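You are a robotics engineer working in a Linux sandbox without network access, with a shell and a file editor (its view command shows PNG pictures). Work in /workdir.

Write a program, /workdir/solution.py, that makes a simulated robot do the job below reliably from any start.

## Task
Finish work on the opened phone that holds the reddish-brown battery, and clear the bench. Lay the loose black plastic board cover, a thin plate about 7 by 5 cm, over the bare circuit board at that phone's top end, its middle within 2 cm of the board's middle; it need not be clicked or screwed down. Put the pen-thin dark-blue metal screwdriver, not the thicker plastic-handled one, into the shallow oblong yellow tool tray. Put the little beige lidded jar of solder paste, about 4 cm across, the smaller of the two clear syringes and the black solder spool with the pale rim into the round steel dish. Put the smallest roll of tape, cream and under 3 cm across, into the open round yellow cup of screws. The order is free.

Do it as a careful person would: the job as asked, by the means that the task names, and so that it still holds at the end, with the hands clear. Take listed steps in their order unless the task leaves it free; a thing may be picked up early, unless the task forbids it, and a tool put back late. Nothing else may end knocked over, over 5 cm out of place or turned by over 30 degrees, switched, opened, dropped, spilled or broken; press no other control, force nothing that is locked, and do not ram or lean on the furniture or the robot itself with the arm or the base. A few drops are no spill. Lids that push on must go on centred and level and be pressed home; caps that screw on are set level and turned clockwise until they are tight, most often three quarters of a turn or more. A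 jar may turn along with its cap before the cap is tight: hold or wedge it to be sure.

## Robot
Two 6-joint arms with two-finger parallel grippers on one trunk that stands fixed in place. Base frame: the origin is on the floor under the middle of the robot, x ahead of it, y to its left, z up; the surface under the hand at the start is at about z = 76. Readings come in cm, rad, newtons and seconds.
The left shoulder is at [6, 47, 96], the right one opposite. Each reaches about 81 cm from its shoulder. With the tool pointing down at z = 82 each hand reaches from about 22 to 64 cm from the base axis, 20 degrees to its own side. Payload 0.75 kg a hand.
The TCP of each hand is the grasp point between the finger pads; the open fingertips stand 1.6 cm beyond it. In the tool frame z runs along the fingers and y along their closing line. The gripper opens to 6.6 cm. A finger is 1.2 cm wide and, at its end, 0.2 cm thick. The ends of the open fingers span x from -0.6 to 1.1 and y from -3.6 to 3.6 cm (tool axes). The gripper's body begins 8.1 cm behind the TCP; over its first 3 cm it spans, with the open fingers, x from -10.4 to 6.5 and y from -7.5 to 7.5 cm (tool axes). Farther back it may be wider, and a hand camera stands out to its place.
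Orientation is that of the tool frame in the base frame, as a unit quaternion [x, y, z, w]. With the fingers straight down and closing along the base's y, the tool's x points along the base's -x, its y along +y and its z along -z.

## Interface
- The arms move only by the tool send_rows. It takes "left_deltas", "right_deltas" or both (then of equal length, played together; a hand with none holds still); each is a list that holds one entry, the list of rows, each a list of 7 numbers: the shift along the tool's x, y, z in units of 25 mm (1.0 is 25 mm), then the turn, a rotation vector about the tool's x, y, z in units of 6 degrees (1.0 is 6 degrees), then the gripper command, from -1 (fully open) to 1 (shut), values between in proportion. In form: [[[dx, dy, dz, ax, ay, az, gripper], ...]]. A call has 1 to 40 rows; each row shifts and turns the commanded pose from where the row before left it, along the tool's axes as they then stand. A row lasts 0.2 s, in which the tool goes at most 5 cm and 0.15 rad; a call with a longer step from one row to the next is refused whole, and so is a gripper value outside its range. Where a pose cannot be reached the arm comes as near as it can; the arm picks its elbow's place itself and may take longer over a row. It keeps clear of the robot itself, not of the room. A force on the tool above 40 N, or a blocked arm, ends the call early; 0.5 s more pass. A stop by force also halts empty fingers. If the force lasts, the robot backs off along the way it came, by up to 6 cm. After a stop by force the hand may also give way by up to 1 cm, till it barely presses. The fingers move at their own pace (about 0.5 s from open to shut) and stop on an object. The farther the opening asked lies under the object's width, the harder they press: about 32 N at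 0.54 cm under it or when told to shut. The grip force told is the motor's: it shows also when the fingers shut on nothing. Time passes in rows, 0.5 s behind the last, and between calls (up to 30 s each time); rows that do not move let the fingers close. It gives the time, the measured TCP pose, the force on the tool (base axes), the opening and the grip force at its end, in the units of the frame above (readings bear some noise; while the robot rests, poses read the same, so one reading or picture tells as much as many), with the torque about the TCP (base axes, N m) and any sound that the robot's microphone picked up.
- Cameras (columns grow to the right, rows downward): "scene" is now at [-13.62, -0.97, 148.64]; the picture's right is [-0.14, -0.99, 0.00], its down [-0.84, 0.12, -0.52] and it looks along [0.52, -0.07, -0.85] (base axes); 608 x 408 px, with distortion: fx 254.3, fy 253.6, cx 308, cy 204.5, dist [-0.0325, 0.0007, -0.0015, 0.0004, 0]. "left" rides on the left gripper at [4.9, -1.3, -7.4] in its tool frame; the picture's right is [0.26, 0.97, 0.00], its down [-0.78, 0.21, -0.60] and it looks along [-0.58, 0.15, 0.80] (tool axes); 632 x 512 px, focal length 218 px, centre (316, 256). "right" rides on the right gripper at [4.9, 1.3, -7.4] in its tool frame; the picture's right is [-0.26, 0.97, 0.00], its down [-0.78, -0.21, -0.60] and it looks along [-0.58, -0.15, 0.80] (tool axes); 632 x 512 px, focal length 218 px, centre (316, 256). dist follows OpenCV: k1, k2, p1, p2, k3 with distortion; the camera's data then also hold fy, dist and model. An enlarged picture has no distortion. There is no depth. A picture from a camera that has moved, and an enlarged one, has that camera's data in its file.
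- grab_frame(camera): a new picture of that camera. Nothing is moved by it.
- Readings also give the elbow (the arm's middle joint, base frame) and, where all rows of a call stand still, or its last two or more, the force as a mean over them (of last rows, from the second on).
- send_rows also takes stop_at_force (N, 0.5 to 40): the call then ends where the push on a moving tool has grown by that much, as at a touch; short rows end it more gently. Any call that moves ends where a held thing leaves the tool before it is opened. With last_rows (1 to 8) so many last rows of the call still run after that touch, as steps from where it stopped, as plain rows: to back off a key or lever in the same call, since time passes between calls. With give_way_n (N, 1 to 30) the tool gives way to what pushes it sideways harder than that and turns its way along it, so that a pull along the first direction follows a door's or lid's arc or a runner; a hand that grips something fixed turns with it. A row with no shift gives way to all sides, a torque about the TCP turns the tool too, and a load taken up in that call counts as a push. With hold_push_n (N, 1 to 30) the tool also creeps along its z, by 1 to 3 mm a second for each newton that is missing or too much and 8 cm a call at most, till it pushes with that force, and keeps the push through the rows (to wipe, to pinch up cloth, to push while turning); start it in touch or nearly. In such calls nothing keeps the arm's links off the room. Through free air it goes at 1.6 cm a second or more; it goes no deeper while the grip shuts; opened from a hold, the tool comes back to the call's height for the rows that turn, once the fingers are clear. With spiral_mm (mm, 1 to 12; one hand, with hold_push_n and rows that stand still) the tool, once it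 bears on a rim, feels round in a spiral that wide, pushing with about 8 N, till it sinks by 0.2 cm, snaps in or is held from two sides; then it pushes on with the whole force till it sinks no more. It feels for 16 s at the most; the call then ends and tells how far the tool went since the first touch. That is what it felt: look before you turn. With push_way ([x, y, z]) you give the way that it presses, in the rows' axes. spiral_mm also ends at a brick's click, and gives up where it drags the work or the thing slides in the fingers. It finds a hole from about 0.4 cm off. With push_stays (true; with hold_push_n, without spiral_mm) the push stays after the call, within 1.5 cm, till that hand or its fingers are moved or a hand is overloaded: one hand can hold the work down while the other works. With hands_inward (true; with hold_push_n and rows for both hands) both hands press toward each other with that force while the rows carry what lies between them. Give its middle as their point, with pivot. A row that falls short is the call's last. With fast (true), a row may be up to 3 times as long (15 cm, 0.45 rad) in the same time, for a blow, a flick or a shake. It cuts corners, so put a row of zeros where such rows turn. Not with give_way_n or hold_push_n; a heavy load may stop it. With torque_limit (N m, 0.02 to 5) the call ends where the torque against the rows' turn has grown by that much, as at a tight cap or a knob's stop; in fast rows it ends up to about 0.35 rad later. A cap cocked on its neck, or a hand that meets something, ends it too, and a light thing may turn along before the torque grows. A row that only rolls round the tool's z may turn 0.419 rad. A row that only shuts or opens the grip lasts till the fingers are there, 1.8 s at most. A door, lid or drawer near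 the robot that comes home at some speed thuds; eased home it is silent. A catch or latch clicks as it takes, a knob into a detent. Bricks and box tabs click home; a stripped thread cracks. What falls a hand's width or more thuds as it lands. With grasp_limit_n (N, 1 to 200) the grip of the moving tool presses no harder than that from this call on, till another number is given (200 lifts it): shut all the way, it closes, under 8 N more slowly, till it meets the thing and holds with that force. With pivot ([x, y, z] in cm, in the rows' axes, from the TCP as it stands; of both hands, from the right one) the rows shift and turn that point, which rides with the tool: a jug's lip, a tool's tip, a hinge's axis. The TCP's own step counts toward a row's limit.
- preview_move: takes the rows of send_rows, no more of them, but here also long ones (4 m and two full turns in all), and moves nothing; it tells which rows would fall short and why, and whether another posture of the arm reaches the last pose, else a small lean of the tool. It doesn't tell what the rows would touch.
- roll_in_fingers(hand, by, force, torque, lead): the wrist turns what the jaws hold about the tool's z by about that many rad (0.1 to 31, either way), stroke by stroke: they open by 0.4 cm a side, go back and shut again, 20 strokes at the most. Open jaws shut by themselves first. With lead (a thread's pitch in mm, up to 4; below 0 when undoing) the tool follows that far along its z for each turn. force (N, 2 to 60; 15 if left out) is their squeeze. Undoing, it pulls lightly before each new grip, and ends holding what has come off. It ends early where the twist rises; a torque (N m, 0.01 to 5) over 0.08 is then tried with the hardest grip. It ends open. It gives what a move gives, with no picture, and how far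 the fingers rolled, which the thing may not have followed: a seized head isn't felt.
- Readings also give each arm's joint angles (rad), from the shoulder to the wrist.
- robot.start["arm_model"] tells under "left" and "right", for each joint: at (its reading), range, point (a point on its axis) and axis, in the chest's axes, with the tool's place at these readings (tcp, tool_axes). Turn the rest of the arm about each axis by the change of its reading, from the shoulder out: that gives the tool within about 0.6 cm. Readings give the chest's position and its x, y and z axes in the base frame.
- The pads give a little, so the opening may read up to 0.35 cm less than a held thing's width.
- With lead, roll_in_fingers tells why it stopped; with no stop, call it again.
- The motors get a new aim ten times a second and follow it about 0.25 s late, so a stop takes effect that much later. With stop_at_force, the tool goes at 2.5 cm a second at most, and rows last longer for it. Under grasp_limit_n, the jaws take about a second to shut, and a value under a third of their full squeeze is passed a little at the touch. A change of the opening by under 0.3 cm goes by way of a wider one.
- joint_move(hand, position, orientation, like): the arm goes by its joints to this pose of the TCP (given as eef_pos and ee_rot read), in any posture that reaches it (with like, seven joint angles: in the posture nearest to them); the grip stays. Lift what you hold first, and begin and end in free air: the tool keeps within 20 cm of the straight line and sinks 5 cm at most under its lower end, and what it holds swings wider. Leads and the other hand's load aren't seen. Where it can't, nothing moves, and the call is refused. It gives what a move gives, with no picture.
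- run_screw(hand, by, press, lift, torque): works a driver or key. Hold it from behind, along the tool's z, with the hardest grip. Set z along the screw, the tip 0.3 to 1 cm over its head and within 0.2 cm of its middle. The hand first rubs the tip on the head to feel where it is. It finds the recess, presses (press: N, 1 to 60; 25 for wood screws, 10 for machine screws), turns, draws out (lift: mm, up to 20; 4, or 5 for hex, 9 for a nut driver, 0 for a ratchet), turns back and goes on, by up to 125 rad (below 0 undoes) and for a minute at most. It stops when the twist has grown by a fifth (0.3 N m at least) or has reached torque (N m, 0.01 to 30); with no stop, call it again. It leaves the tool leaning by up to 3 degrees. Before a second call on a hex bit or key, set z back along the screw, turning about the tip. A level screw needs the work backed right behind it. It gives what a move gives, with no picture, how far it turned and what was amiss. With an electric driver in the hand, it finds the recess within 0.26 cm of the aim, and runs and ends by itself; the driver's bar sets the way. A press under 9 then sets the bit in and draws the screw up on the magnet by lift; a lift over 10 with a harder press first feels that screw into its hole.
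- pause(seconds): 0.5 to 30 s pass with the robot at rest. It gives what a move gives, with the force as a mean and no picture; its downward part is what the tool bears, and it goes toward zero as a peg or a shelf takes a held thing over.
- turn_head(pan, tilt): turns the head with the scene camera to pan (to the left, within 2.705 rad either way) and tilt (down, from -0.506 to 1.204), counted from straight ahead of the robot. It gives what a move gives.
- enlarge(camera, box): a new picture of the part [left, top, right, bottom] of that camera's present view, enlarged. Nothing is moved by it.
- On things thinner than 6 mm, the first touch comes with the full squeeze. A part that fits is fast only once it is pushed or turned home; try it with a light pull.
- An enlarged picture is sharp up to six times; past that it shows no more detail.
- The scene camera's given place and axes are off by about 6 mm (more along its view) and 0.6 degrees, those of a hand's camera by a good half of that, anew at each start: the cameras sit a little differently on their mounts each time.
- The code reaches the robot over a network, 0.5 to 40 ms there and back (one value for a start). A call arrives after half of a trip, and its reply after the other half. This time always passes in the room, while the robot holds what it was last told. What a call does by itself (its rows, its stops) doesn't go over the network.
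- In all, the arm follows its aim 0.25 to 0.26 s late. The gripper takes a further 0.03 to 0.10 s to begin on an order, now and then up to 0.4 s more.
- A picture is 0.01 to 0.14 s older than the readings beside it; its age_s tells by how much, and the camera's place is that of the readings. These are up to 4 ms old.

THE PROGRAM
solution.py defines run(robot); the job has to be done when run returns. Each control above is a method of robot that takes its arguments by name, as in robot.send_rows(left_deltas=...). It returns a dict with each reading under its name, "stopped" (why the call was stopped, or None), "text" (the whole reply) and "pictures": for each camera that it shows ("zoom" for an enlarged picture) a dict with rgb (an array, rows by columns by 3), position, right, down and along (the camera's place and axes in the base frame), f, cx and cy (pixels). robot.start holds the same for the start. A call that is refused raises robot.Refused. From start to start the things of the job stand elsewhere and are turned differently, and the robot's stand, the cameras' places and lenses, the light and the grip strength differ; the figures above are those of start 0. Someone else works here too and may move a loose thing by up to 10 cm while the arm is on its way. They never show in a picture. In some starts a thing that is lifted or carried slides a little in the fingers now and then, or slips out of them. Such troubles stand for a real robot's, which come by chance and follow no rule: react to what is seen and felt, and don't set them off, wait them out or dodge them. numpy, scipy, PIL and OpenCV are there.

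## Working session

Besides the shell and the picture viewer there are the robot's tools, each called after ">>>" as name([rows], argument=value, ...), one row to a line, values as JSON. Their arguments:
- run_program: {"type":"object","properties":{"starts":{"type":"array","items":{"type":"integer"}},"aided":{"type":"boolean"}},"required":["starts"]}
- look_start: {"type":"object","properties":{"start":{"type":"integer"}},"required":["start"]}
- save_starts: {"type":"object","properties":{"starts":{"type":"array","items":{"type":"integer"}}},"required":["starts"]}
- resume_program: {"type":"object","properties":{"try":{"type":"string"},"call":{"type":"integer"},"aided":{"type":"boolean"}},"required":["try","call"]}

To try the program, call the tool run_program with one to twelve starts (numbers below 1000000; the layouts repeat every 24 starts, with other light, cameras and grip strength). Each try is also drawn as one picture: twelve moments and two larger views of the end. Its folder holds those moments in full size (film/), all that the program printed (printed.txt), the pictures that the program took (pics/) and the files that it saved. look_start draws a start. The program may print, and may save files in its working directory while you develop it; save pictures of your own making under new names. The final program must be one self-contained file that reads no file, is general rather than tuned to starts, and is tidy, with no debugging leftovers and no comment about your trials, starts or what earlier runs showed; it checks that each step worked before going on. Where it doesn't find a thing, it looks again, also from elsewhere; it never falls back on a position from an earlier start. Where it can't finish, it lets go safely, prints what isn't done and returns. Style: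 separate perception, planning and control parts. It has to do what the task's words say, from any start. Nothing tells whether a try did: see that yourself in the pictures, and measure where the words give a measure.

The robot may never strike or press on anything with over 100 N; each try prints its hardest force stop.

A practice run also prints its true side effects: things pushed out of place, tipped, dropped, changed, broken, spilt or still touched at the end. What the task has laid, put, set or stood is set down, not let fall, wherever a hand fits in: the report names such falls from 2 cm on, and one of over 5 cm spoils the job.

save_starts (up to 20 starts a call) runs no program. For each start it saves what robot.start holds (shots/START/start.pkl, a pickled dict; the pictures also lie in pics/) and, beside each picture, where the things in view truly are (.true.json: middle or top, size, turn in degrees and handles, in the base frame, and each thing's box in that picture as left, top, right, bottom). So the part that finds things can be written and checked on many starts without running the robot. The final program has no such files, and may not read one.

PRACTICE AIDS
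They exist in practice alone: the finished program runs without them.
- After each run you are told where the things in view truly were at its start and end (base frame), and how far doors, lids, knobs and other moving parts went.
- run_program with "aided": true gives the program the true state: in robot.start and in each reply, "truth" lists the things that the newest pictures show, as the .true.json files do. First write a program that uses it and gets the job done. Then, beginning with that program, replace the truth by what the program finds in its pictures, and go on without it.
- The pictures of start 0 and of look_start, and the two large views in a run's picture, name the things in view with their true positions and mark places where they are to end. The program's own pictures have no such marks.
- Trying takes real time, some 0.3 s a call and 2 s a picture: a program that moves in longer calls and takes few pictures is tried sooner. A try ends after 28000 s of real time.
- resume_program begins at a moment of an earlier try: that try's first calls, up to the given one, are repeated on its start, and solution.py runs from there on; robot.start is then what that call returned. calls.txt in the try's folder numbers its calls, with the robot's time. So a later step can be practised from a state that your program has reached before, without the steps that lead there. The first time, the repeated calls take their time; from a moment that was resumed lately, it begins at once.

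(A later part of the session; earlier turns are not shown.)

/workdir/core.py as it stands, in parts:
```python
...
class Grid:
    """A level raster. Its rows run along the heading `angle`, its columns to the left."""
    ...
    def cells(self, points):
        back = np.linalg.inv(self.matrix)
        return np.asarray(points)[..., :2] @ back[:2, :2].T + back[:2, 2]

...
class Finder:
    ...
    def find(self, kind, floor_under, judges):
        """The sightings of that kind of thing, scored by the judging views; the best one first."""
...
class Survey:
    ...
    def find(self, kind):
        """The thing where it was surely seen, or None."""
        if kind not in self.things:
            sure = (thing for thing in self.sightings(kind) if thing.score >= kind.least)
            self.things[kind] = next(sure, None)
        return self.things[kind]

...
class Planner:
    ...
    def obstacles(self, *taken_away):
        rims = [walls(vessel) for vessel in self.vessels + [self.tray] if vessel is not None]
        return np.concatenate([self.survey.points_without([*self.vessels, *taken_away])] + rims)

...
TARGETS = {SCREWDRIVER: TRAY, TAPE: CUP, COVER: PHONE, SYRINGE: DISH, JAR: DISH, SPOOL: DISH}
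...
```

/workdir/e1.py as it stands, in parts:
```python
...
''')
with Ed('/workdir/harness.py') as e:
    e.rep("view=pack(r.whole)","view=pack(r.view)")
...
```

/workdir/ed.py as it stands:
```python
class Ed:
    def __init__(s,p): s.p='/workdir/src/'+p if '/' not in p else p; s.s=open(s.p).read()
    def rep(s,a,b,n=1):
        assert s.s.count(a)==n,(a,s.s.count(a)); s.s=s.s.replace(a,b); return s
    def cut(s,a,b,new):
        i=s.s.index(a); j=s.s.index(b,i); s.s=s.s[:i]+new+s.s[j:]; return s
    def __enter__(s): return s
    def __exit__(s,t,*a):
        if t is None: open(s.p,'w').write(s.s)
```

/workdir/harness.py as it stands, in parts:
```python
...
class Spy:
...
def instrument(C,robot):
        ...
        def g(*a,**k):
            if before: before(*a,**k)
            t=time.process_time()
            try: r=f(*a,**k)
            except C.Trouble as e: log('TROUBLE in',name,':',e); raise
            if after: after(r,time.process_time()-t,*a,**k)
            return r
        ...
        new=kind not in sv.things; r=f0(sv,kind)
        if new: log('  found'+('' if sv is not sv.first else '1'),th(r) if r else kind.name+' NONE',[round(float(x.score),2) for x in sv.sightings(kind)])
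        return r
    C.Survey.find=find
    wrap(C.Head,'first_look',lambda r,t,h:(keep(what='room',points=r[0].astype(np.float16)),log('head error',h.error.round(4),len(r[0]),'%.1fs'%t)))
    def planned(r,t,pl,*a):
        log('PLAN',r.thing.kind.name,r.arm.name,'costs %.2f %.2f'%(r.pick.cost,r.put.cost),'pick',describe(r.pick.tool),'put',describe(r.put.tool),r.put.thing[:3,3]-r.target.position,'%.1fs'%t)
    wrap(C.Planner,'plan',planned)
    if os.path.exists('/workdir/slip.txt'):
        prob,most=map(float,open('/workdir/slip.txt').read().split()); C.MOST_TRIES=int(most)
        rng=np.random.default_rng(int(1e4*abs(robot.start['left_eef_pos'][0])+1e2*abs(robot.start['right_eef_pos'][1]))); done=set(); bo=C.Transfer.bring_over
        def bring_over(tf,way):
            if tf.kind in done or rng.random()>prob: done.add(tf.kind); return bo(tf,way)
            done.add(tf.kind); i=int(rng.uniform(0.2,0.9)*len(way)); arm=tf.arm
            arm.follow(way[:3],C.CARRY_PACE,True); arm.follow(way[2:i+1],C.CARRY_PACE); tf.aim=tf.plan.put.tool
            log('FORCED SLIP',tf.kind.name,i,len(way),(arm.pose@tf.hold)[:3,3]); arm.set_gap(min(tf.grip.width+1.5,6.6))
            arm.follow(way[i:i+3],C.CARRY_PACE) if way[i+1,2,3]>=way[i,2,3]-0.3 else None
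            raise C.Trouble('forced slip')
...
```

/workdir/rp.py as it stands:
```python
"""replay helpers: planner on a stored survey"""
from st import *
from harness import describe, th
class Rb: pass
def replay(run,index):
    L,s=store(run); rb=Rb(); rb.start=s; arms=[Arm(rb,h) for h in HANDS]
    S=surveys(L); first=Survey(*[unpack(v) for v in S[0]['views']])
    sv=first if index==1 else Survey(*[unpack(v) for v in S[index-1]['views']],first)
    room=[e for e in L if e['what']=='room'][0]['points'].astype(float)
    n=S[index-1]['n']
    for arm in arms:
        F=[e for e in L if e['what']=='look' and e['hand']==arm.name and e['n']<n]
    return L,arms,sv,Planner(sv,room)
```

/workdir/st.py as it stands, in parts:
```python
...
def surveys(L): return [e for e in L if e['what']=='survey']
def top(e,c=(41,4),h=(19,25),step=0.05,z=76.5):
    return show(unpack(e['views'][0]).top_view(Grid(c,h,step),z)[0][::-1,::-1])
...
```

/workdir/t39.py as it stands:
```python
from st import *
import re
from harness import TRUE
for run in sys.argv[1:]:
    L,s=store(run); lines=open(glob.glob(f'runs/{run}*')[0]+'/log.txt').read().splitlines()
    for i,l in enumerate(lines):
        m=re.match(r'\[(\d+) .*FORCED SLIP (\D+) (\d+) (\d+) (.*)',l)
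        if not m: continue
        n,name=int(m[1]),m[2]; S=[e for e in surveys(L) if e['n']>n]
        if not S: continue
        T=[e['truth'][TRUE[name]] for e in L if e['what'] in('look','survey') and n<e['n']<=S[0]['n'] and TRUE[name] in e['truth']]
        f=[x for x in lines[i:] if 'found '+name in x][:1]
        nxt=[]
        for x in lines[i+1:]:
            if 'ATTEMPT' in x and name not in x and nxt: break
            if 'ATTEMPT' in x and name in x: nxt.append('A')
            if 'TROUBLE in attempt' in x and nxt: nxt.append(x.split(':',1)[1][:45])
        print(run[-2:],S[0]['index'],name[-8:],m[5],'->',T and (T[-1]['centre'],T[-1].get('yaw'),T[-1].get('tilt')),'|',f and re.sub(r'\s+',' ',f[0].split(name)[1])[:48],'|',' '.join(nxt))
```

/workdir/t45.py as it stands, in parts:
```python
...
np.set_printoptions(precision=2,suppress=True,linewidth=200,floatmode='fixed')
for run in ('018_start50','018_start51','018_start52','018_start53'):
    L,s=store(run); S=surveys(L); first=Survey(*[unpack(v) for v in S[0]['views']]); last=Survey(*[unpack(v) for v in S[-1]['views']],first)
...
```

```bash
cd /workdir && cat > t47.py <<'E'
from rp import *
L,arms,sv,pl=replay('018_start50',1)
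im=top(surveys(L)[0],(41,3),(19,25),0.05,76.5); g=Grid((41,3),(19,25),0.05)
ob=pl.obstacles(sv.find(SCREWDRIVER)); hi=ob[ob[:,2]>79.7]
c=np.rint(g.cells(hi)).astype(int); H,W=g.shape
for (x,y),z in zip(c,hi[:,2]):
    if 0<=x<W and 0<=y<H: im[H-1-y,W-1-x]=(0,0,255) if z>81 else (0,255,255)
cv2.imwrite('v/a.png',im)
E
python3 t47.py
```

```text
(no output)
```

View /workdir/v/a.png

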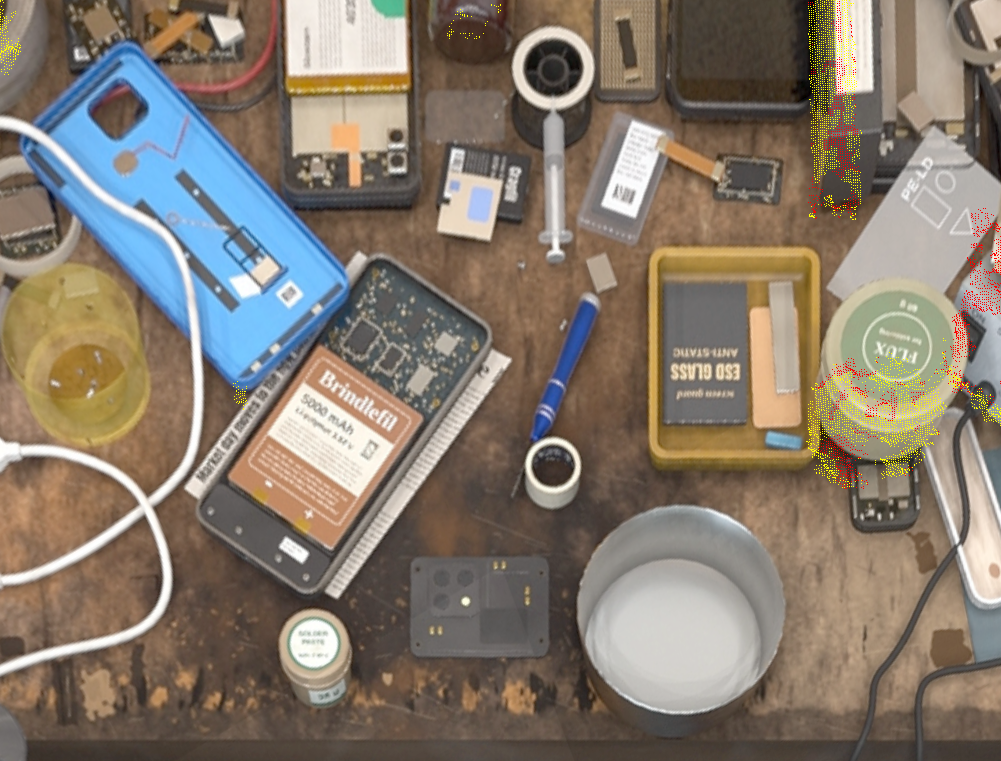

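```bash
cd /workdir && cat > e2.py <<'E'
from ed import Ed
with Ed('/workdir/harness.py') as e:
    e.rep("prob,most=map(float,open('/workdir/slip.txt').read().split()); C.MOST_TRIES=int(most)","prob,most,*names=open('/workdir/slip.txt').read().split(); prob=float(prob); C.MOST_TRIES=int(most)")
    e.rep("if tf.kind in done or rng.random()>prob:","if tf.kind in done or rng.random()>prob or names and not any(n in tf.kind.name for n in names):")
    e.rep("    if os.path.exists('/workdir/slip.txt'):","""    if os.path.exists('/workdir/only.txt'):
        only=open('/workdir/only.txt').read().split(); C.TARGETS={k:v for k,v in C.TARGETS.items() if any(n in k.name for n in only)}
    if os.path.exists('/workdir/slip.txt'):""")
E
python3 e2.py; echo "1.0 4 jar spool" > slip.txt; echo "syringe jar spool" > only.txt; cat solution.py
```

```text
import sys
sys.path.insert(0,'/workdir')
import harness
def run(robot):
    harness.run(robot)
```

>>> run_program(starts=[63,64,65,66,67], aided=true)

```text
start 63: the program ran to its end; ended at 521 s after 316 calls; force stops 0; side effects: none; picture: runs/020_start63/film.png
truly, at the start (base frame, cm): board cover middle [30.0, 4.0, 76.1], turned -90.0 degrees; opened phone middle [38.8, 10.8, 76.4], turned -125.0 degrees; solder paste jar middle [26.5, 12.0, 77.4], turned -90.0 degrees; steel dish middle [27.8, -5.5, 77.8], turned 170.0 degrees; precision screwdriver middle [40.2, 0.4, 76.5], turned 68.0 degrees; tool tray middle [41.8, -8.6, 76.7], turned -90.0 degrees; solder spool middle [54.6, 0.9, 77.5], turned -90.0 degrees; small tape roll middle [36.4, 0.3, 76.5], turned -89.0 degrees; screw cup middle [41.2, 23.7, 77.7], turned -90.0 degrees; neckband pod middle [33.1, 31.0, 102.9], turned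 138.0 degrees; earbud middle [37.0, 29.8, 104.9], turned -92.0 degrees; earbud wire middle [36.9, 30.0, 110.2]; charging cable middle [40.8, 34.0, 104.4]; neckband earphones middle [34.2, 30.7, 118.6]; charging cable middle [47.0, 31.3, 109.8]; charging cable middle [47.1, 32.2, 107.0]
truly, at the end (base frame, cm): board cover middle [30.0, 4.0, 76.1], turned -90.0 degrees; opened phone middle [38.8, 10.8, 76.4], turned -125.0 degrees; solder paste jar middle [24.0, 3.9, 77.5], turned -88.0 degrees; steel dish middle [28.1, -5.2, 77.8], turned 169.0 degrees; precision screwdriver middle [40.2, 0.4, 76.5], turned 68.0 degrees; tool tray middle [41.8, -8.6, 76.7], turned -90.0 degrees; small syringe middle [26.1, -3.8, 76.8], turned -22.0 degrees; solder spool middle [28.5, -6.5, 77.9], turned -174.0 degrees; small tape roll middle [36.4, 0.3, 76.5], turned -89.0 degrees; screw cup middle [41.2, 23.7, 77.7], turned -90.0 degrees; neckband pod middle [33.1, 31.0, 102.9], turned 138.0 degrees; earbud middle [37.0, 29.8, 104.9], turned -92.0 degrees; earbud wire middle [36.9, 30.0, 110.2]; neckband earphones middle [34.2, 30.7, 118.6]; iron cord middle [26.2, -21.4, 75.6]; soldering iron middle [31.2, -38.4, 78.6], turned -110.0 degrees
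truly, parts that move: syringe plunger slides from 0 (shut) to 25 (open) mm: -0 at the start, -0 to -0 on the way, -0 at the end
Not done: the solder paste jar to the steel dish (the solder paste jar is nowhere to be seen).
[1, 5, 4]

start 64: the program ran to its end; ended at 302 s after 182 calls; force stops 0; side effects: none; picture: runs/020_start64/film.png
truly, at the start (base frame, cm): board cover middle [30.0, 4.0, 76.1], turned -90.0 degrees; opened phone middle [38.8, 10.8, 76.4], turned -125.0 degrees; solder paste jar middle [26.5, 12.0, 77.4], turned -90.0 degrees; steel dish middle [27.9, -5.2, 77.8], turned -178.0 degrees; precision screwdriver middle [40.2, 0.4, 76.5], turned 68.0 degrees; tool tray middle [41.8, -8.6, 76.7], turned -90.0 degrees; small syringe middle [50.8, 0.3, 77.5], turned -88.0 degrees; solder spool middle [54.6, 0.9, 77.5], turned -90.0 degrees; small tape roll middle [36.4, 0.4, 76.5], turned -89.0 degrees; screw cup middle [41.2, 23.7, 77.7], turned -90.0 degrees; earbud middle [37.0, 29.8, 104.9], turned -92.0 degrees; neckband pod middle [33.1, 31.1, 102.9], turned 138.0 degrees; earbud wire middle [36.9, 30.0, 110.2]; charging cable middle [40.8, 34.0, 104.4]; neckband earphones middle [34.2, 30.7, 118.6]; charging cable middle [47.0, 31.3, 109.8]
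truly, at the end (base frame, cm): board cover middle [30.0, 4.0, 76.1], turned -90.0 degrees; opened phone middle [38.8, 10.8, 76.4], turned -125.0 degrees; solder paste jar middle [28.1, -4.5, 78.2], turned -86.0 degrees; steel dish middle [28.6, -4.9, 77.8], turned -171.0 degrees; precision screwdriver middle [40.2, 0.4, 76.5], turned 68.0 degrees; tool tray middle [41.8, -8.6, 76.7], turned -90.0 degrees; small syringe middle [26.5, -3.8, 76.8], turned -14.0 degrees; solder spool middle [32.1, -4.6, 80.1], turned 167.0 degrees; small tape roll middle [36.4, 0.4, 76.5], turned -89.0 degrees; screw cup middle [41.2, 23.7, 77.7], turned -90.0 degrees; neckband pod middle [33.1, 31.1, 102.9], turned 138.0 degrees; earbud middle [37.0, 29.8, 104.9], turned -92.0 degrees; neckband earphones middle [34.2, 30.7, 118.6]; iron cord middle [26.2, -21.3, 75.6]; soldering iron middle [31.2, -38.4, 78.6], turned -110.0 degrees; charging cable middle [40.8, 34.0, 104.4]
truly, parts that move: syringe plunger slides from 0 (shut) to 25 (open) mm: -0 at the start, -0 to -0 on the way, -0 at the end
All six things are in their places.
[1, 2, 2]

start 65: the program ran to its end; ended at 412 s after 237 calls; force stops 0; side effects: none; picture: runs/020_start65/film.png
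truly, at the start (base frame, cm): board cover middle [30.0, 4.0, 76.1], turned -90.0 degrees; opened phone middle [38.8, 10.8, 76.4], turned -125.0 degrees; solder paste jar middle [26.5, 12.0, 77.4], turned -90.0 degrees; steel dish middle [27.7, -7.8, 77.8], turned -83.0 degrees; precision screwdriver middle [40.2, 0.4, 76.5], turned 68.0 degrees; tool tray middle [41.8, -8.6, 76.7], turned -90.0 degrees; solder spool middle [54.6, 0.9, 77.5], turned -90.0 degrees; small tape roll middle [36.4, 0.4, 76.5], turned -89.0 degrees; screw cup middle [41.2, 23.7, 77.7], turned -90.0 degrees; neckband pod middle [36.8, 30.0, 117.2], turned -180.0 degrees; neckband earphones middle [34.2, 30.7, 118.6]; earbud middle [37.0, 29.8, 104.9], turned -92.0 degrees; neckband pod middle [33.1, 31.1, 102.9], turned 138.0 degrees; charging cable middle [40.8, 34.0, 104.4]; charging cable middle [47.0, 31.3, 109.8]; charging cable middle [47.1, 32.2, 107.0]
truly, at the end (base frame, cm): board cover middle [30.0, 4.0, 76.1], turned -90.0 degrees; opened phone middle [38.8, 10.8, 76.4], turned -125.0 degrees; solder paste jar middle [28.9, -5.9, 77.8], turned -105.0 degrees; steel dish middle [27.6, -7.7, 77.8], turned -82.0 degrees; precision screwdriver middle [40.2, 0.4, 76.5], turned 68.0 degrees; tool tray middle [41.8, -8.6, 76.7], turned -90.0 degrees; small syringe middle [25.8, -6.5, 76.8], turned -21.0 degrees; solder spool middle [27.4, -9.1, 77.9], turned -113.0 degrees; small tape roll middle [36.4, 0.4, 76.5], turned -89.0 degrees; screw cup middle [41.2, 23.7, 77.7], turned -90.0 degrees; neckband pod middle [33.1, 31.1, 102.9], turned 138.0 degrees; earbud middle [37.0, 29.8, 104.9], turned -92.0 degrees; neckband earphones middle [34.2, 30.7, 118.6]; iron cord middle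 [26.2, -21.3, 75.6]; soldering iron middle [31.2, -38.4, 78.6], turned -110.0 degrees; charging cable middle [40.8, 34.0, 104.4]
truly, parts that move: heat dial turns from -110 (shut) to 110 (open) degrees: -110 at the start, -110 to -110 on the way, -110 at the end; syringe plunger slides from 0 (shut) to 25 (open) mm: -0 at the start, -0 to -0 on the way, 0 at the end; phone power key slides from 0 (shut) to 1 (open) mm: -0 at the start, -0 to -0 on the way, -0 at the end
All six things are in their places.
[1, 2, 3]

start 66: the program ran to its end; ended at 396 s after 235 calls; force stops 0; side effects: none; picture: runs/020_start66/film.png
truly, at the start (base frame, cm): board cover middle [30.0, 4.0, 76.1], turned -90.0 degrees; opened phone middle [38.8, 10.8, 76.4], turned -125.0 degrees; solder paste jar middle [26.5, 12.0, 77.4], turned -90.0 degrees; steel dish middle [27.8, -8.5, 77.8], turned -83.0 degrees; precision screwdriver middle [40.2, 0.4, 76.5], turned 68.0 degrees; tool tray middle [41.8, -8.6, 76.7], turned -90.0 degrees; small syringe middle [50.8, 0.3, 77.5], turned -88.0 degrees; solder spool middle [54.6, 0.9, 77.5], turned -90.0 degrees; small tape roll middle [36.4, 0.4, 76.5], turned -89.0 degrees; screw cup middle [41.2, 23.7, 77.7], turned -90.0 degrees; earbud middle [37.0, 29.8, 104.9], turned -92.0 degrees; neckband pod middle [33.1, 31.1, 102.9], turned 138.0 degrees; earbud wire middle [36.9, 30.0, 110.2]; neckband earphones middle [34.2, 30.7, 118.6]; charging cable middle [40.8, 34.0, 104.4]; lid middle [39.2, -15.7, 80.5], turned 75.0 degrees
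truly, at the end (base frame, cm): board cover middle [30.0, 4.0, 76.1], turned -90.0 degrees; opened phone middle [38.8, 10.8, 76.4], turned -125.0 degrees; solder paste jar middle [26.2, -10.2, 77.8], turned -30.0 degrees; steel dish middle [28.1, -8.5, 77.8], turned -84.0 degrees; precision screwdriver middle [40.2, 0.4, 76.5], turned 68.0 degrees; tool tray middle [41.8, -8.7, 76.7], turned -90.0 degrees; small syringe middle [27.6, -6.3, 76.8], turned -66.0 degrees; solder spool middle [29.9, -7.7, 77.9], turned -135.0 degrees; small tape roll middle [36.4, 0.4, 76.5], turned -89.0 degrees; screw cup middle [41.2, 23.7, 77.7], turned -90.0 degrees; neckband pod middle [33.1, 31.1, 102.9], turned 138.0 degrees; earbud middle [37.0, 29.8, 104.9], turned -92.0 degrees; iron cord middle [26.2, -21.3, 75.6]; lid middle [26.2, -10.2, 78.9], turned -30.0 degrees; soldering iron middle [31.2, -38.4, 78.6], turned -110.0 degrees; charging cable middle [40.8, 34.0, 104.4]
truly, parts that move: syringe plunger slides from 0 (shut) to 25 (open) mm: -0 at the start, -0 to -0 on the way, -0 at the end
All six things are in their places.
[1, 2, 3]

start 67: the program ran to its end; ended at 432 s after 262 calls; force stops 0; side effects: none; picture: runs/020_start67/film.png
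truly, at the start (base frame, cm): board cover middle [30.0, 4.0, 76.1], turned -90.0 degrees; opened phone middle [38.8, 10.8, 76.4], turned -125.0 degrees; solder paste jar middle [26.5, 12.0, 77.4], turned -90.0 degrees; steel dish middle [27.4, -5.6, 77.8], turned -179.0 degrees; precision screwdriver middle [40.2, 0.4, 76.5], turned 68.0 degrees; tool tray middle [41.8, -8.6, 76.7], turned -90.0 degrees; solder spool middle [54.6, 0.9, 77.5], turned -90.0 degrees; small tape roll middle [36.4, 0.4, 76.5], turned -89.0 degrees; screw cup middle [41.2, 23.7, 77.7], turned -90.0 degrees; neckband pod middle [33.1, 31.1, 102.9], turned 138.0 degrees; earbud middle [37.0, 29.8, 104.9], turned -92.0 degrees; earbud wire middle [36.9, 30.0, 110.2]; neckband earphones middle [34.2, 30.7, 118.6]; charging cable middle [40.8, 34.0, 104.4]; charging cable middle [47.0, 31.3, 109.8]; charging cable middle [47.1, 32.2, 107.0]
truly, at the end (base frame, cm): board cover middle [30.0, 4.0, 76.1], turned -90.0 degrees; opened phone middle [38.8, 10.8, 76.4], turned -125.0 degrees; steel dish middle [26.9, -5.8, 77.8], turned -178.0 degrees; precision screwdriver middle [40.2, 0.4, 76.5], turned 68.0 degrees; tool tray middle [41.8, -8.8, 76.7], turned -88.0 degrees; small syringe middle [27.2, -8.2, 76.9], turned -94.0 degrees; solder spool middle [25.2, -5.0, 77.9], turned -4.0 degrees; small tape roll middle [36.2, 0.5, 76.5], turned -91.0 degrees; screw cup middle [41.2, 23.7, 77.7], turned -90.0 degrees; neckband pod middle [33.1, 31.1, 102.9], turned 138.0 degrees; earbud middle [37.0, 29.8, 104.9], turned -92.0 degrees; earbud wire middle [36.9, 30.0, 110.2]; neckband earphones middle [34.2, 30.7, 118.6]; neckband pod middle [36.8, 30.0, 117.2], turned -180.0 degrees;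 iron cord middle [26.2, -21.3, 75.6]; soldering iron middle [31.2, -38.4, 78.6], turned -110.0 degrees
truly, parts that move: heat dial turns from -110 (shut) to 110 (open) degrees: -110 at the start, -110 to -110 on the way, -110 at the end; syringe plunger slides from 0 (shut) to 25 (open) mm: -0 at the start, -0 to -0 on the way, 0 at the end; right bench drawer slides from 0 (shut) to 277 (open) mm: 0 at the start, 0 to 0 on the way, 0 at the end
Not done: the solder paste jar to the steel dish (the solder paste jar is nowhere to be seen).
[1, 5, 2]
```

```bash
cd /workdir && python3 t39.py 020_start63 020_start64 020_start65 020_start66 020_start67; for r in 63 64 67; do echo == $r; grep -E "ATTEMPT|TROUBLE in attempt|FORCED|found (solder|small syr)|UNSURE|sightings" runs/020_start$r/log.txt | cut -c1-190; done; ls runs/020_start63 runs/020_start63/film
```

```text
63 3 aste jar [26.94  3.33 80.67] -> ([24.0, 3.9, 77.5], -88.0, 92) |  NONE [0.14] | A  the solder paste jar is nowhere to be seen
63 8 er spool [54.1  -0.16 79.07] -> ([54.0, -0.6, 77.6], -69.0, 5) |  [54.61 -1.04 76.18] yaw 0.3 pitch 4.8 sc 0.79 [ | A  the fingers can't get down beside the solder A
64 3 aste jar [27.54 -4.52 81.  ] -> ([27.6, -4.6, 78.2], -91.0, 18) |  [27.6 -4.63 76.53] yaw -1.6 pitch -12.9 sc 0.41 | A
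64 4 er spool [31.59 -6.67 80.72] -> ([31.5, -5.7, 80.9], -173.0, 6) |  [31.7 -6.47 79.23] yaw 2.1 pitch 14.3 sc 0.80 [ | A  the fingers got no good hold of the solder s
65 3 aste jar [26.73  9.08 78.11] -> ([26.7, 9.0, 77.4], -92.0, 0) |  [26.64 9.04 76. ] yaw 0.0 pitch 0.0 sc 0.65 [0. | A
65 5 er spool [49.41 -1.83 79.46] -> ([48.6, -1.9, 78.0], -95.0, 0) |  [48.99 -2.35 76.42] yaw 0.0 pitch 0.0 sc 0.79 [ | A  the fingers got no good hold of the solder s A
66 3 aste jar [27.43  7.05 77.2 ] -> ([27.2, 7.1, 77.6], -101.0, 5) |  [27.55 7.02 76.28] yaw -0.4 pitch 10.1 sc 0.65  | A
66 5 er spool [40.75 -4.63 79.86] -> ([40.7, -3.1, 78.0], -122.0, 41) |  [40.86 -4.54 77.17] yaw 0.1 pitch 1.2 sc 0.49 [ | A  the left arm stopped: stopped in row 5 (left A
67 3 aste jar [25.08 -1.59 80.25] -> ([44.8, 24.2, 1.6], -90.0, 84) |  NONE [] | A  the solder paste jar is nowhere to be seen
67 7 er spool [38.32 -2.49 79.95] -> ([37.8, -2.6, 77.5], -40.0, 0) |  [38.4 -2.66 76. ] yaw 0.0 pitch 0.0 sc 0.81 [0. | A
== 63
[46 42] ATTEMPT small syringe 1 rss 235 peak 251
[78 103]   found small syringe NONE []
[78 103]   found solder paste jar [26.44 11.92 76.  ] yaw 0.0 pitch 0.0 sc 0.63 [0.63]
[78 103]   found solder spool [54.98  0.32 76.  ] yaw 0.0 pitch 0.0 sc 0.82 [0.82]
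[78 103] ATTEMPT solder paste jar 1 rss 305 peak 305
[89 143] FORCED SLIP solder paste jar 12 24 [26.94  3.33 80.67]
[96 152] TROUBLE in attempt : forced slip
[109 161]   found small syringe NONE []
[109 161]   found solder paste jar NONE [0.14]
[109 161]   found solder spool [54.98  0.32 76.  ] yaw 0.0 pitch 0.0 sc 0.83 [0.83]
[109 161] ATTEMPT solder paste jar 2 rss 361 peak 361
[136 202]   sightings ['solder paste jar [27.36 -1.69 76.15] yaw 0.0 pitch 0.0 sc 0.06']
[139 214]   sightings ['solder paste jar [28.99 -4.42 79.4 ] yaw 0.0 pitch 0.0 sc 0.06']
[142 227]   sightings []
[142 227] TROUBLE in attempt : the solder paste jar is nowhere to be seen
[154 231]   found small syringe NONE []
[154 231]   found solder paste jar NONE []
[154 231]   found solder spool [54.98  0.32 76.  ] yaw 0.0 pitch 0.0 sc 0.83 [0.83]
[154 231] ATTEMPT solder spool 1 rss 417 peak 417
[168 273] TROUBLE in attempt : the fingers got no good hold of the solder spool
[181 285]   found small syringe NONE []
[181 285]   found solder paste jar NONE []
[181 285]   found solder spool [55.26  0.28 76.  ] yaw 0.0 pitch 0.0 sc 0.82 [0.82]
[181 285] ATTEMPT solder spool 2 rss 431 peak 431
[193 320] FORCED SLIP solder spool 6 33 [54.1  -0.16 79.07]
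[200 329] TROUBLE in attempt : forced slip
[213 341]   found small syringe NONE []
[213 341]   found solder paste jar NONE []
[213 341]   found solder spool [54.61 -1.04 76.18] yaw 0.3 pitch 4.8 sc 0.79 [0.79]
[213 341] ATTEMPT solder paste jar 4 rss 389 peak 431
[240 377]   sightings ['solder paste jar [27.11 -1.69 76.15] yaw 0.0 pitch 0.0 sc 0.08', 'solder paste jar [26.7  -4.05 78.8 ] yaw 0.0 pitch 0.0 sc 0.07']
[243 390]   sightings ['solder paste jar [24.32  3.39 76.  ] yaw 0.0 pitch 0.0 sc 0.16']
[246 404]   sightings ['solder paste jar [50.79 -4.6  76.  ] yaw 0.0 pitch 0.0 sc 0.22']
[246 404] TROUBLE in attempt : the solder paste jar is nowhere to be seen
[258 408]   found small syringe NONE []
[258 408]   found solder spool [54.59 -1.04 76.15] yaw 0.2 pitch 3.6 sc 0.79 [0.79]
[258 408] ATTEMPT solder spool 3 rss 416 peak 431
[258 408]   found solder paste jar NONE [0.15]
[269 444] TROUBLE in attempt : the fingers can't get down beside the solder spool
[282 456]   found small syringe NONE []
[282 456]   found solder spool [54.59 -1.04 76.15] yaw 0.2 pitch 3.6 sc 0.79 [0.79]
[282 456] ATTEMPT solder spool 4 rss 431 peak 431
[282 456]   found solder paste jar NONE [0.0]
[316 521]   found small syringe NONE []
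[316 521]   found solder paste jar NONE [0.15]
[316 521]   found solder spool [28.16 -7.07 76.15] yaw 0.0 pitch 0.0 sc 0.87 [0.87]
== 64
[46 43] ATTEMPT small syringe 1 rss 227 peak 243
[81 107]   found small syringe NONE []
[81 107]   found solder paste jar [26.46 11.92 76.  ] yaw 0.0 pitch 0.0 sc 0.65 [0.65]
[81 107]   found solder spool [54.96  0.33 76.  ] yaw 0.0 pitch 0.0 sc 0.82 [0.82]
[81 107] ATTEMPT solder paste jar 1 rss 297 peak 297
[92 149] FORCED SLIP solder paste jar 20 24 [27.54 -4.52 81.  ]
[99 159] TROUBLE in attempt : forced slip
[112 171]   found small syringe NONE []
[112 171]   found solder paste jar [27.6  -4.63 76.53] yaw -1.6 pitch -12.9 sc 0.41 [0.41, 0.07]
[112 171]   found solder spool [54.96  0.33 76.  ] yaw 0.0 pitch 0.0 sc 0.82 [0.82]
[112 171] ATTEMPT solder spool 1 rss 356 peak 356
[125 217] FORCED SLIP solder spool 47 54 [31.59 -6.67 80.72]
[132 227] TROUBLE in attempt : forced slip
[145 237]   found small syringe NONE []
[145 237]   found solder paste jar [27.5  -4.45 76.6 ] yaw -1.7 pitch -14.4 sc 0.33 [0.33, 0.0]
[145 237]   found solder spool [31.7  -6.47 79.23] yaw 2.1 pitch 14.3 sc 0.80 [0.8]
[145 237] ATTEMPT solder spool 2 rss 372 peak 372
[157 277] TROUBLE in attempt : the fingers got no good hold of the solder spool
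[170 287]   found small syringe NONE [0.32]
[170 287]   found solder paste jar NONE [0.25]
[170 287]   found solder spool [31.29 -4.89 78.6 ] yaw -2.0 pitch -15.5 sc 0.58 [0.58, 0.28]
[170 287] ATTEMPT solder paste jar 2 rss 380 peak 380
[170 287]   UNSURE solder paste jar [27.49 -4.71 76.78] yaw -2.8 pitch -23.0 sc 0.25
[182 302]   found small syringe NONE [0.27]
[182 302]   found solder paste jar NONE [0.25]
[182 302]   found solder spool [31.25 -4.89 78.63] yaw -2.0 pitch -15.5 sc 0.58 [0.58, 0.26]
== 67
[46 45] ATTEMPT small syringe 1 rss 256 peak 256
[78 106]   found small syringe NONE []
[78 106]   found solder paste jar [26.46 11.86 76.  ] yaw 0.0 pitch 0.0 sc 0.65 [0.65]
[78 106]   found solder spool [54.96  0.3  76.  ] yaw 0.0 pitch 0.0 sc 0.84 [0.84]
[78 106] ATTEMPT solder paste jar 1 rss 304 peak 304
[89 148] FORCED SLIP solder paste jar 24 31 [25.08 -1.59 80.25]
[96 159] TROUBLE in attempt : forced slip
[109 168]   found small syringe NONE []
[109 168]   found solder paste jar NONE []
[109 168]   found solder spool [54.96  0.3  76.  ] yaw 0.0 pitch 0.0 sc 0.83 [0.83]
[109 168] ATTEMPT solder paste jar 2 rss 363 peak 363
[136 209]   sightings ['solder paste jar [28.72 -4.17 79.14] yaw -0.9 pitch -1.4 sc 0.08']
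[139 221]   sightings []
[142 234]   sightings []
[142 234] TROUBLE in attempt : the solder paste jar is nowhere to be seen
[154 238]   found small syringe NONE []
[154 238]   found solder paste jar NONE []
[154 238]   found solder spool [54.96  0.3  76.  ] yaw 0.0 pitch 0.0 sc 0.84 [0.84]
[154 238] ATTEMPT solder spool 1 rss 419 peak 419
[165 280] FORCED SLIP solder spool 26 43 [38.32 -2.49 79.95]
[172 292] TROUBLE in attempt : forced slip
[185 302]   found small syringe NONE []
[185 302]   found solder paste jar NONE []
[185 302]   found solder spool [38.4  -2.66 76.  ] yaw 0.0 pitch 0.0 sc 0.81 [0.81]
[185 302] ATTEMPT solder spool 2 rss 433 peak 433
[217 363]   found small syringe NONE []
[217 363]   found solder paste jar NONE []
[217 363]   found solder spool [25.83 -4.69 76.15] yaw 0.0 pitch 0.0 sc 0.88 [0.88]
[217 363] ATTEMPT solder paste jar 4 rss 364 peak 433
[244 403]   sightings ['solder paste jar [28.77 -4.01 78.55] yaw 0.0 pitch 0.0 sc 0.09']
[247 414]   sightings ['solder paste jar [28.52 -7.78 78.85] yaw 0.0 pitch 0.0 sc 0.10']
[250 427]   sightings []
[250 427] TROUBLE in attempt : the solder paste jar is nowhere to be seen
[262 432]   found small syringe NONE []
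[262 432]   found solder spool [25.83 -4.7  76.15] yaw 0.0 pitch 0.0 sc 0.88 [0.88]
[262 432]   found solder paste jar NONE []
runs/020_start63:
calls.txt
film
film.png
log.txt
pics
printed.txt
solution.py
start.pkl
store.pkl

runs/020_start63/film:
00_0s.png
01_40s.png
02_90s.png
03_140s.png
04_177s.png
05_227s.png
06_301s.png
07_355s.png
08_406s.png
09_454s.png
10_505s.png
11_521s.png
```

```bash
cd /workdir && f(){ awk -v a=$2 -v b=$3 '{n=substr($1,2)+0; if(n>=a&&n<=b)print}' runs/$1/log.txt | grep -E "PLAN|grip|confirm|TROUBLE|move|STOPPED" | cut -c1-215; }; f 020_start63 154 168; echo; f 020_start63 258 269; echo; f 020_start64 145 157; echo; grep -n "ATTEMPT\|TROUBLE in attempt" runs/020_start65/log.txt runs/020_start66/log.txt | cut -c1-200
```

```text
[154 231] PLAN solder spool right costs 1.18 4.87 pick [54.26 -0.   78.66] tilt 33.0->23 xh 24.0 put [27.95 -6.6  78.81] tilt 33.0->-84 xh -84.0 [ 0.   -2.1   0.15] 4.1s
[155 253]   grip right (5.55,) -> 5.5 0.0 [  2.95 -26.3  104.01] tilt 0.2->-116 xh -82.4 F [-1.0, -1.6, -0.3]
[156 259]   move right [54.26 -0.   83.66] tilt 33.0->23 xh 24.0 off [ 0.15 -0.2   0.03] [ 0.2  0.1 -0.3] F [2.1, 2.9, 6.2] gap 5.5
[157 259]   confirm solder spool [55.07  0.3  76.  ] yaw 0.0 pitch 0.0 sc 0.84 | from solder spool [54.98  0.32 76.  ] yaw 0.0 pitch 0.0 sc 0.83 [(157, [54.6, 0.9, 77.5], -90.0, 0)] 0.0s
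[158 262]   move right [54.35 -0.02 80.46] tilt 33.0->23 xh 24.0 off [ 0.05 -0.12  0.02] [ 0.   0.1 -0.2] F [0.5, 0.1, 4.1] gap 5.5
[159 262]   confirm solder spool [55.05  0.3  76.  ] yaw 0.0 pitch 0.0 sc 0.83 | from solder spool [55.07  0.3  76.  ] yaw 0.0 pitch 0.0 sc 0.84 [(159, [54.6, 0.9, 77.5], -90.0, 0)] 0.0s
[160 264]   move right [54.35 -0.02 79.46] tilt 33.0->23 xh 24.0 off [ 0.04 -0.05 -0.07] [0.  0.  0.3] F [-11.2, -12.9, 5.4] gap 5.5
[165 269]   grip right (0, 15) -> 4.57 14.4 [54.49  0.26 78.42] tilt 33.6->24 xh 24.3 F [-2.7, -3.8, 4.4]
[166 271]   grip right (5.55,) -> 5.55 0.1 [54.52  0.25 78.42] tilt 33.7->24 xh 24.2 F [-9.3, -11.0, 0.0]
[167 273]   move right [54.52  0.25 83.42] tilt 33.7->24 xh 24.2 off [ 0.   -0.07 -0.98] [-0.7  0.5  0.1] F [4.8, 4.0, -8.3] gap 5.55
[168 273] TROUBLE in run : the fingers got no good hold of the solder spool
[168 273] TROUBLE in attempt : the fingers got no good hold of the solder spool

[258 408] PLAN solder spool right costs 1.43 4.34 pick [53.9  -1.54 78.87] tilt 29.5->17 xh 26.1 put [27.94 -6.68 78.89] tilt 27.0->-84 xh -84.0 [ 0.   -2.1   0.15] 4.3s
[259 428]   grip right (5.55,) -> 5.58 0.1 [  3.06 -26.14 103.9 ] tilt 0.1->-4 xh -82.4 F [-0.2, -1.1, -0.6]
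[260 434]   move right [53.91 -1.54 83.87] tilt 29.5->17 xh 26.1 off [-0.11 -0.25  0.17] [ 0.   0.3 -0.1] F [-2.1, -2.2, 5.3] gap 5.58
[261 434]   confirm solder spool [54.66 -1.06 76.15] yaw 0.2 pitch 3.6 sc 0.84 | from solder spool [54.59 -1.04 76.15] yaw 0.2 pitch 3.6 sc 0.79 [(261, [54.0, -0.6, 77.6], -69.0, 5)] 0.0s
[262 437]   move right [53.97 -1.56 80.67] tilt 29.5->17 xh 26.1 off [-0.33 -0.12 -0.42] [-0.3  0.5  0. ] F [-11.6, -13.3, 4.9] gap 5.58
[263 437]   confirm solder spool [54.64 -1.06 76.15] yaw 0.2 pitch 3.6 sc 0.82 | from solder spool [54.66 -1.06 76.15] yaw 0.2 pitch 3.6 sc 0.84 [(263, [54.0, -0.6, 77.6], -69.0, 5)] 0.0s
[264 439]   move right [53.97 -1.56 80.26] tilt 29.5->17 xh 26.1 off [ 0.    0.04 -0.36] [-0.5  0.1  0.3] F [1.1, 1.7, 2.5] gap 5.58
[265 440]   move right [53.97 -1.56 80.26] tilt 29.5->17 xh 26.1 off [-0.    0.02 -0.48] [-0.4 -0.   0.5] F [18.0, 20.1, -4.8] gap 5.58
[266 441]   move right [53.97 -1.56 79.67] tilt 29.5->17 xh 26.1 off [-0.04 -0.08 -0.06] [-0.2  0.   0. ] F [13.2, 15.0, -4.4] gap 5.58
[268 444]   move right [53.98 -1.53 84.69] tilt 29.7->17 xh 26.1 off [-0.18 -0.25 -0.95] [-0.8  0.8 -0.2] F [1.3, -0.1, -8.6] gap 5.58
[269 444] TROUBLE in run : the fingers can't get down beside the solder spool
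[269 444] TROUBLE in attempt : the fingers can't get down beside the solder spool

[145 237] PLAN solder spool right costs 0.01 11.87 pick [30.77 -5.96 82.06] tilt 15.1->-16 xh -59.5 put [29.14 -5.16 79.15] tilt 0.0->0 xh -24.0 [ 1.5  -0.3   0.15] 5.0s
[146 259]   grip right (5.55,) -> 5.5 0.0 [  2.89 -26.13 104.38] tilt 0.4->95 xh -82.5 F [0.1, -1.0, -1.2]
[147 263]   move right [30.77 -5.96 87.06] tilt 15.1->-16 xh -59.5 off [ 0.    0.23 -0.16] [-0.2  0.3  0.2] F [0.9, 3.8, 5.5] gap 5.5
[148 263]   confirm solder spool [31.55 -6.41 79.23] yaw 2.1 pitch 14.3 sc 0.68 | from solder spool [31.7  -6.47 79.23] yaw 2.1 pitch 14.3 sc 0.80 [(148, [31.5, -5.7, 80.9], -173.0, 6)] 0.0s
[149 266]   move right [30.63 -5.89 83.86] tilt 15.1->-16 xh -59.5 off [0.08 0.06 0.11] [ 0.3 -0.3  0.2] F [1.3, 4.2, 6.2] gap 5.5
[150 266]   confirm solder spool [31.57 -6.41 79.23] yaw 2.1 pitch 14.3 sc 0.56 | from solder spool [31.55 -6.41 79.23] yaw 2.1 pitch 14.3 sc 0.68 [(150, [31.5, -5.7, 80.9], -173.0, 6)] 0.0s
[151 268]   move right [30.63 -5.89 82.86] tilt 15.1->-16 xh -59.5 off [-0.06 -0.18 -0.1 ] [-0.2 -0.1  0. ] F [-2.4, -7.4, 2.9] gap 5.5
[154 274]   grip right (0, 15) -> 1.04 15.7 [30.5  -5.88 81.86] tilt 14.9->-16 xh -59.3 F [-1.0, -2.9, 3.5]
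[155 275]   grip right (5.55,) -> 5.5 0.0 [30.54 -5.89 81.87] tilt 15.2->-16 xh -59.5 F [-0.5, 0.6, 0.1]
[156 277]   move right [30.54 -5.89 86.87] tilt 15.2->-16 xh -59.5 off [-0.05  0.05 -0.15] [-0.4  0.5 -0.1] F [-2.0, -2.6, -10.1] gap 5.5
[157 277] TROUBLE in run : the fingers got no good hold of the solder spool
[157 277] TROUBLE in attempt : the fingers got no good hold of the solder spool

runs/020_start65/log.txt:19:[46 44] ATTEMPT small syringe 1 rss 229 peak 248
runs/020_start65/log.txt:47:[78 108] ATTEMPT solder paste jar 1 rss 308 peak 308
runs/020_start65/log.txt:68:[96 157] TROUBLE in attempt : forced slip
runs/020_start65/log.txt:77:[109 166] ATTEMPT solder paste jar 2 rss 355 peak 355
runs/020_start65/log.txt:105:[141 230] ATTEMPT solder spool 1 rss 371 peak 371
runs/020_start65/log.txt:126:[160 282] TROUBLE in attempt : forced slip
runs/020_start65/log.txt:135:[173 293] ATTEMPT solder spool 2 rss 381 peak 381
runs/020_start65/log.txt:152:[189 334] TROUBLE in attempt : the fingers got no good hold of the solder spool
runs/020_start65/log.txt:161:[202 345] ATTEMPT solder spool 3 rss 381 peak 381
runs/020_start66/log.txt:19:[46 42] ATTEMPT small syringe 1 rss 229 peak 246
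runs/020_start66/log.txt:48:[79 104] ATTEMPT solder paste jar 1 rss 309 peak 309
runs/020_start66/log.txt:69:[97 152] TROUBLE in attempt : forced slip
runs/020_start66/log.txt:78:[110 163] ATTEMPT solder paste jar 2 rss 346 peak 346
runs/020_start66/log.txt:106:[142 227] ATTEMPT solder spool 1 rss 368 peak 368
runs/020_start66/log.txt:127:[161 278] TROUBLE in attempt : forced slip
runs/020_start66/log.txt:136:[174 287] ATTEMPT solder spool 2 rss 382 peak 382
runs/020_start66/log.txt:154:[190 328] TROUBLE in attempt : the left arm stopped: stopped in row 5 (left hand): the held thing left the tool; the commanded pose is now the measured one
runs/020_start66/log.txt:163:[203 340] ATTEMPT solder spool 3 rss 355 peak 381
```

```bash
cd /workdir && for f in runs/01[0-9]_*/log.txt runs/02*/log.txt; do awk -v f=$(basename $(dirname $f)) '/ATTEMPT/{k=$4" "$5" "$6} /grip .*\(0, /{g=$0; nm=0} /  move/{nm++} /STOPPED.*left the tool|slipped out/&&!/TROUBLE in (run|attempt|follow)/{print f,k,"moves since grip:",nm,substr($0,1,90)}' $f; done; grep -c "ATTEMPT" runs/01[5-9]_*/log.txt runs/02*/log.txt | awk -F: '{s+=$2} END{print s}'
```

```text
013_start1 small tape roll moves since grip: 0 [172 353] STOPPED send_rows stopped in row 25 (left hand): the held thing left the tool; t
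013_start3 screwdriver 1  moves since grip: 0 [68 122] STOPPED send_rows stopped in row 10 (right hand): the held thing left the tool; t
015_start41 solder paste jar moves since grip: 1 [189 357] STOPPED send_rows stopped in row 2 (left hand): the held thing left the tool; th
015_start41 solder spool 2 moves since grip: 7 [304 561] TRIES [1, 1, 1, 1, 2, 2] [('solder paste jar', 'the solder paste jar slipped out
018_start49 board cover 1 moves since grip: 1 [57 96] STOPPED send_rows stopped in row 14 (left hand): the held thing left the tool; the
018_start51 solder spool 1 moves since grip: 1 [218 435] STOPPED send_rows stopped in row 22 (right hand): the held thing left the tool; 
018_start54 board cover 1 moves since grip: 1 [58 95] STOPPED send_rows stopped in row 15 (left hand): the held thing left the tool; the
018_start54 screwdriver 1  moves since grip: 1 [120 219] STOPPED send_rows stopped in row 10 (right hand): the held thing left the tool; 
019_start56 board cover 2 moves since grip: 0 [196 391] STOPPED send_rows stopped in row 5 (right hand): the held thing left the tool; t
019_start57 board cover 1 moves since grip: 1 [184 363] STOPPED send_rows stopped in row 13 (left hand): the held thing left the tool; t
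019_start75 board cover 1 moves since grip: 1 [186 368] STOPPED send_rows stopped in row 9 (right hand): the held thing left the tool; t
020_start66 solder spool 2 moves since grip: 0 [184 323] STOPPED send_rows stopped in row 5 (left hand): the held thing left the tool; th
198
```

```bash
cd /workdir && f(){ awk -v a=$2 -v b=$3 '{n=substr($1,2)+0; if(n>=a&&n<=b)print}' runs/$1/log.txt | grep -E "PLAN|grip|TROUBLE in at|move|STOPPED|inhand|SOUND|FORCED" | cut -c1-200; }; f 018_start49 46 62; echo; f 018_start54 54 62; echo; f 019_start57 180 188; echo;  f 019_start75 182 190; sed -n 55,60p runs/018_start49/calls.txt | cut -c1-200
```

```text
[46 48] PLAN board cover left costs 0.60 0.88 pick [29.85  4.21 77.49] tilt 10.0->90 xh -89.6 put [42.64  7.59 78.69] tilt 10.0->55 xh -125.0 [ 3.89 -3.33  1.2 ] 1.3s
[47 74]   grip left (6.5,) -> 6.51 0.0 [  3.    26.31 104.26] tilt 1.1->-98 xh 82.5 F [1.3, -3.7, 0.8]
[48 82]   move left [29.85  4.21 82.49] tilt 10.0->90 xh -89.6 off [ 0.11  0.05 -0.03] [-0.2 -0.1  0.2] F [-1.8, 2.9, 4.1] gap 6.51
[50 84]   move left [29.89  4.18 79.29] tilt 10.0->89 xh -90.0 off [-0.1  -0.07  0.21] [-0.1  0.2  0.1] F [0.7, -1.1, 5.0] gap 6.51
[52 86]   move left [29.89  4.18 78.14] tilt 10.0->89 xh -90.0 off [-0.15  0.    0.  ] [-0.2  0.3  0. ] F [0.2, 0.1, 5.1] gap 6.51
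[55 91]   grip left (0, 12) -> 5.02 10.0 [29.93  4.2  77.69] tilt 9.8->88 xh -90.0 F [-6.9, 13.5, 7.5]
[56 93]   move left [29.93  4.2  79.29] tilt 9.8->88 xh -90.0 off [-0.07  0.1  -0.26] [0.2 0.1 0.1] F [1.8, -2.8, -7.2] gap 5.02
[57 96] STOPPED send_rows stopped in row 14 (left hand): the held thing left the tool; the commanded pose is now the measured one
[59 98]   grip left (0, 12) -> 0.0 5.7 [40.45  7.02 80.71] tilt 10.2->62 xh -120.3 F [-8.6, 9.8, -1.4]
[61 100]   grip left (5.55,) -> 5.52 0.0 [40.46  7.01 80.73] tilt 10.3->61 xh -120.3 F [-1.2, 2.2, -0.1]
[62 102]   move left [40.46  7.01 85.73] tilt 10.3->61 xh -120.3 off [-0.14  0.07 -0.37] [ 0.3  0.6 -0.2] F [-1.7, 2.6, -7.9] gap 5.52

[56 90]   grip left (0, 12) -> 4.98 11.3 [29.81  3.4  77.5 ] tilt 0.3->-65 xh 90.4 F [-1.3, 0.7, 15.4]
[57 91]   move left [29.81  3.4  79.45] tilt 0.3->-65 xh 90.4 off [-0.02 -0.   -0.41] [0.2 0.1 0.3] F [2.7, -5.3, -8.9] gap 4.98
[58 95] STOPPED send_rows stopped in row 15 (left hand): the held thing left the tool; the commanded pose is now the measured one
[60 97]   grip left (0, 12) -> 0.03 16.4 [40.87  6.32 81.97] tilt 0.1->95 xh 59.5 F [-3.6, 5.1, -1.7]
[62 99]   grip left (5.55,) -> 5.58 0.0 [40.92  6.29 82.  ] tilt 0.1->-31 xh 59.5 F [-3.8, 5.6, -2.1]

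[182 358]   grip left (0, 12) -> 4.97 10.1 [29.96  3.19 77.58] tilt 9.3->87 xh 89.9 F [1.6, -2.3, 13.4]
[183 360]   move left [29.96  3.19 79.5 ] tilt 9.3->87 xh 89.9 off [-0.02  0.08 -0.41] [ 0.2  0.2 -0.2] F [1.5, 0.6, -8.0] gap 4.97
[184 363] STOPPED send_rows stopped in row 13 (left hand): the held thing left the tool; the commanded pose is now the measured one
[186 365]   grip left (0, 12) -> 0.58 0.1 [38.76  5.64 83.08] tilt 9.2->60 xh 64.9 F [-0.2, 0.6, -1.9]
[188 367]   grip left (5.55,) -> 5.53 0.1 [38.68  5.6  83.11] tilt 9.2->60 xh 64.7 F [-1.4, 6.8, -1.6]

[184 364]   grip right (0, 12) -> 4.98 9.2 [29.95 -5.61 77.62] tilt 10.2->88 xh -90.3 F [-5.2, -8.1, 7.9]
[185 366]   move right [29.95 -5.61 79.54] tilt 10.2->88 xh -90.3 off [-0.29 -0.06 -0.28] [-0.4  0.4  0. ] F [2.6, 4.1, -8.3] gap 4.98
[186 368] STOPPED send_rows stopped in row 9 (right hand): the held thing left the tool; the commanded pose is now the measured one
[188 370]   grip right (0, 12) -> 0.0 0.0 [33.55 -4.91 81.87] tilt 9.4->83 xh -101.7 F [-0.6, 0.5, -0.9]
[190 373]   grip right (5.55,) -> 5.57 0.0 [33.51 -4.89 81.86] tilt 9.4->83 xh -101.7 F [0.5, 1.3, 0.7]
55 90.8 s send_rows
56 92.7 s send_rows
57 95.9 s send_rows
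58 96.7 s joint_move
59 97.6 s send_rows
60 98.4 s send_rows
```

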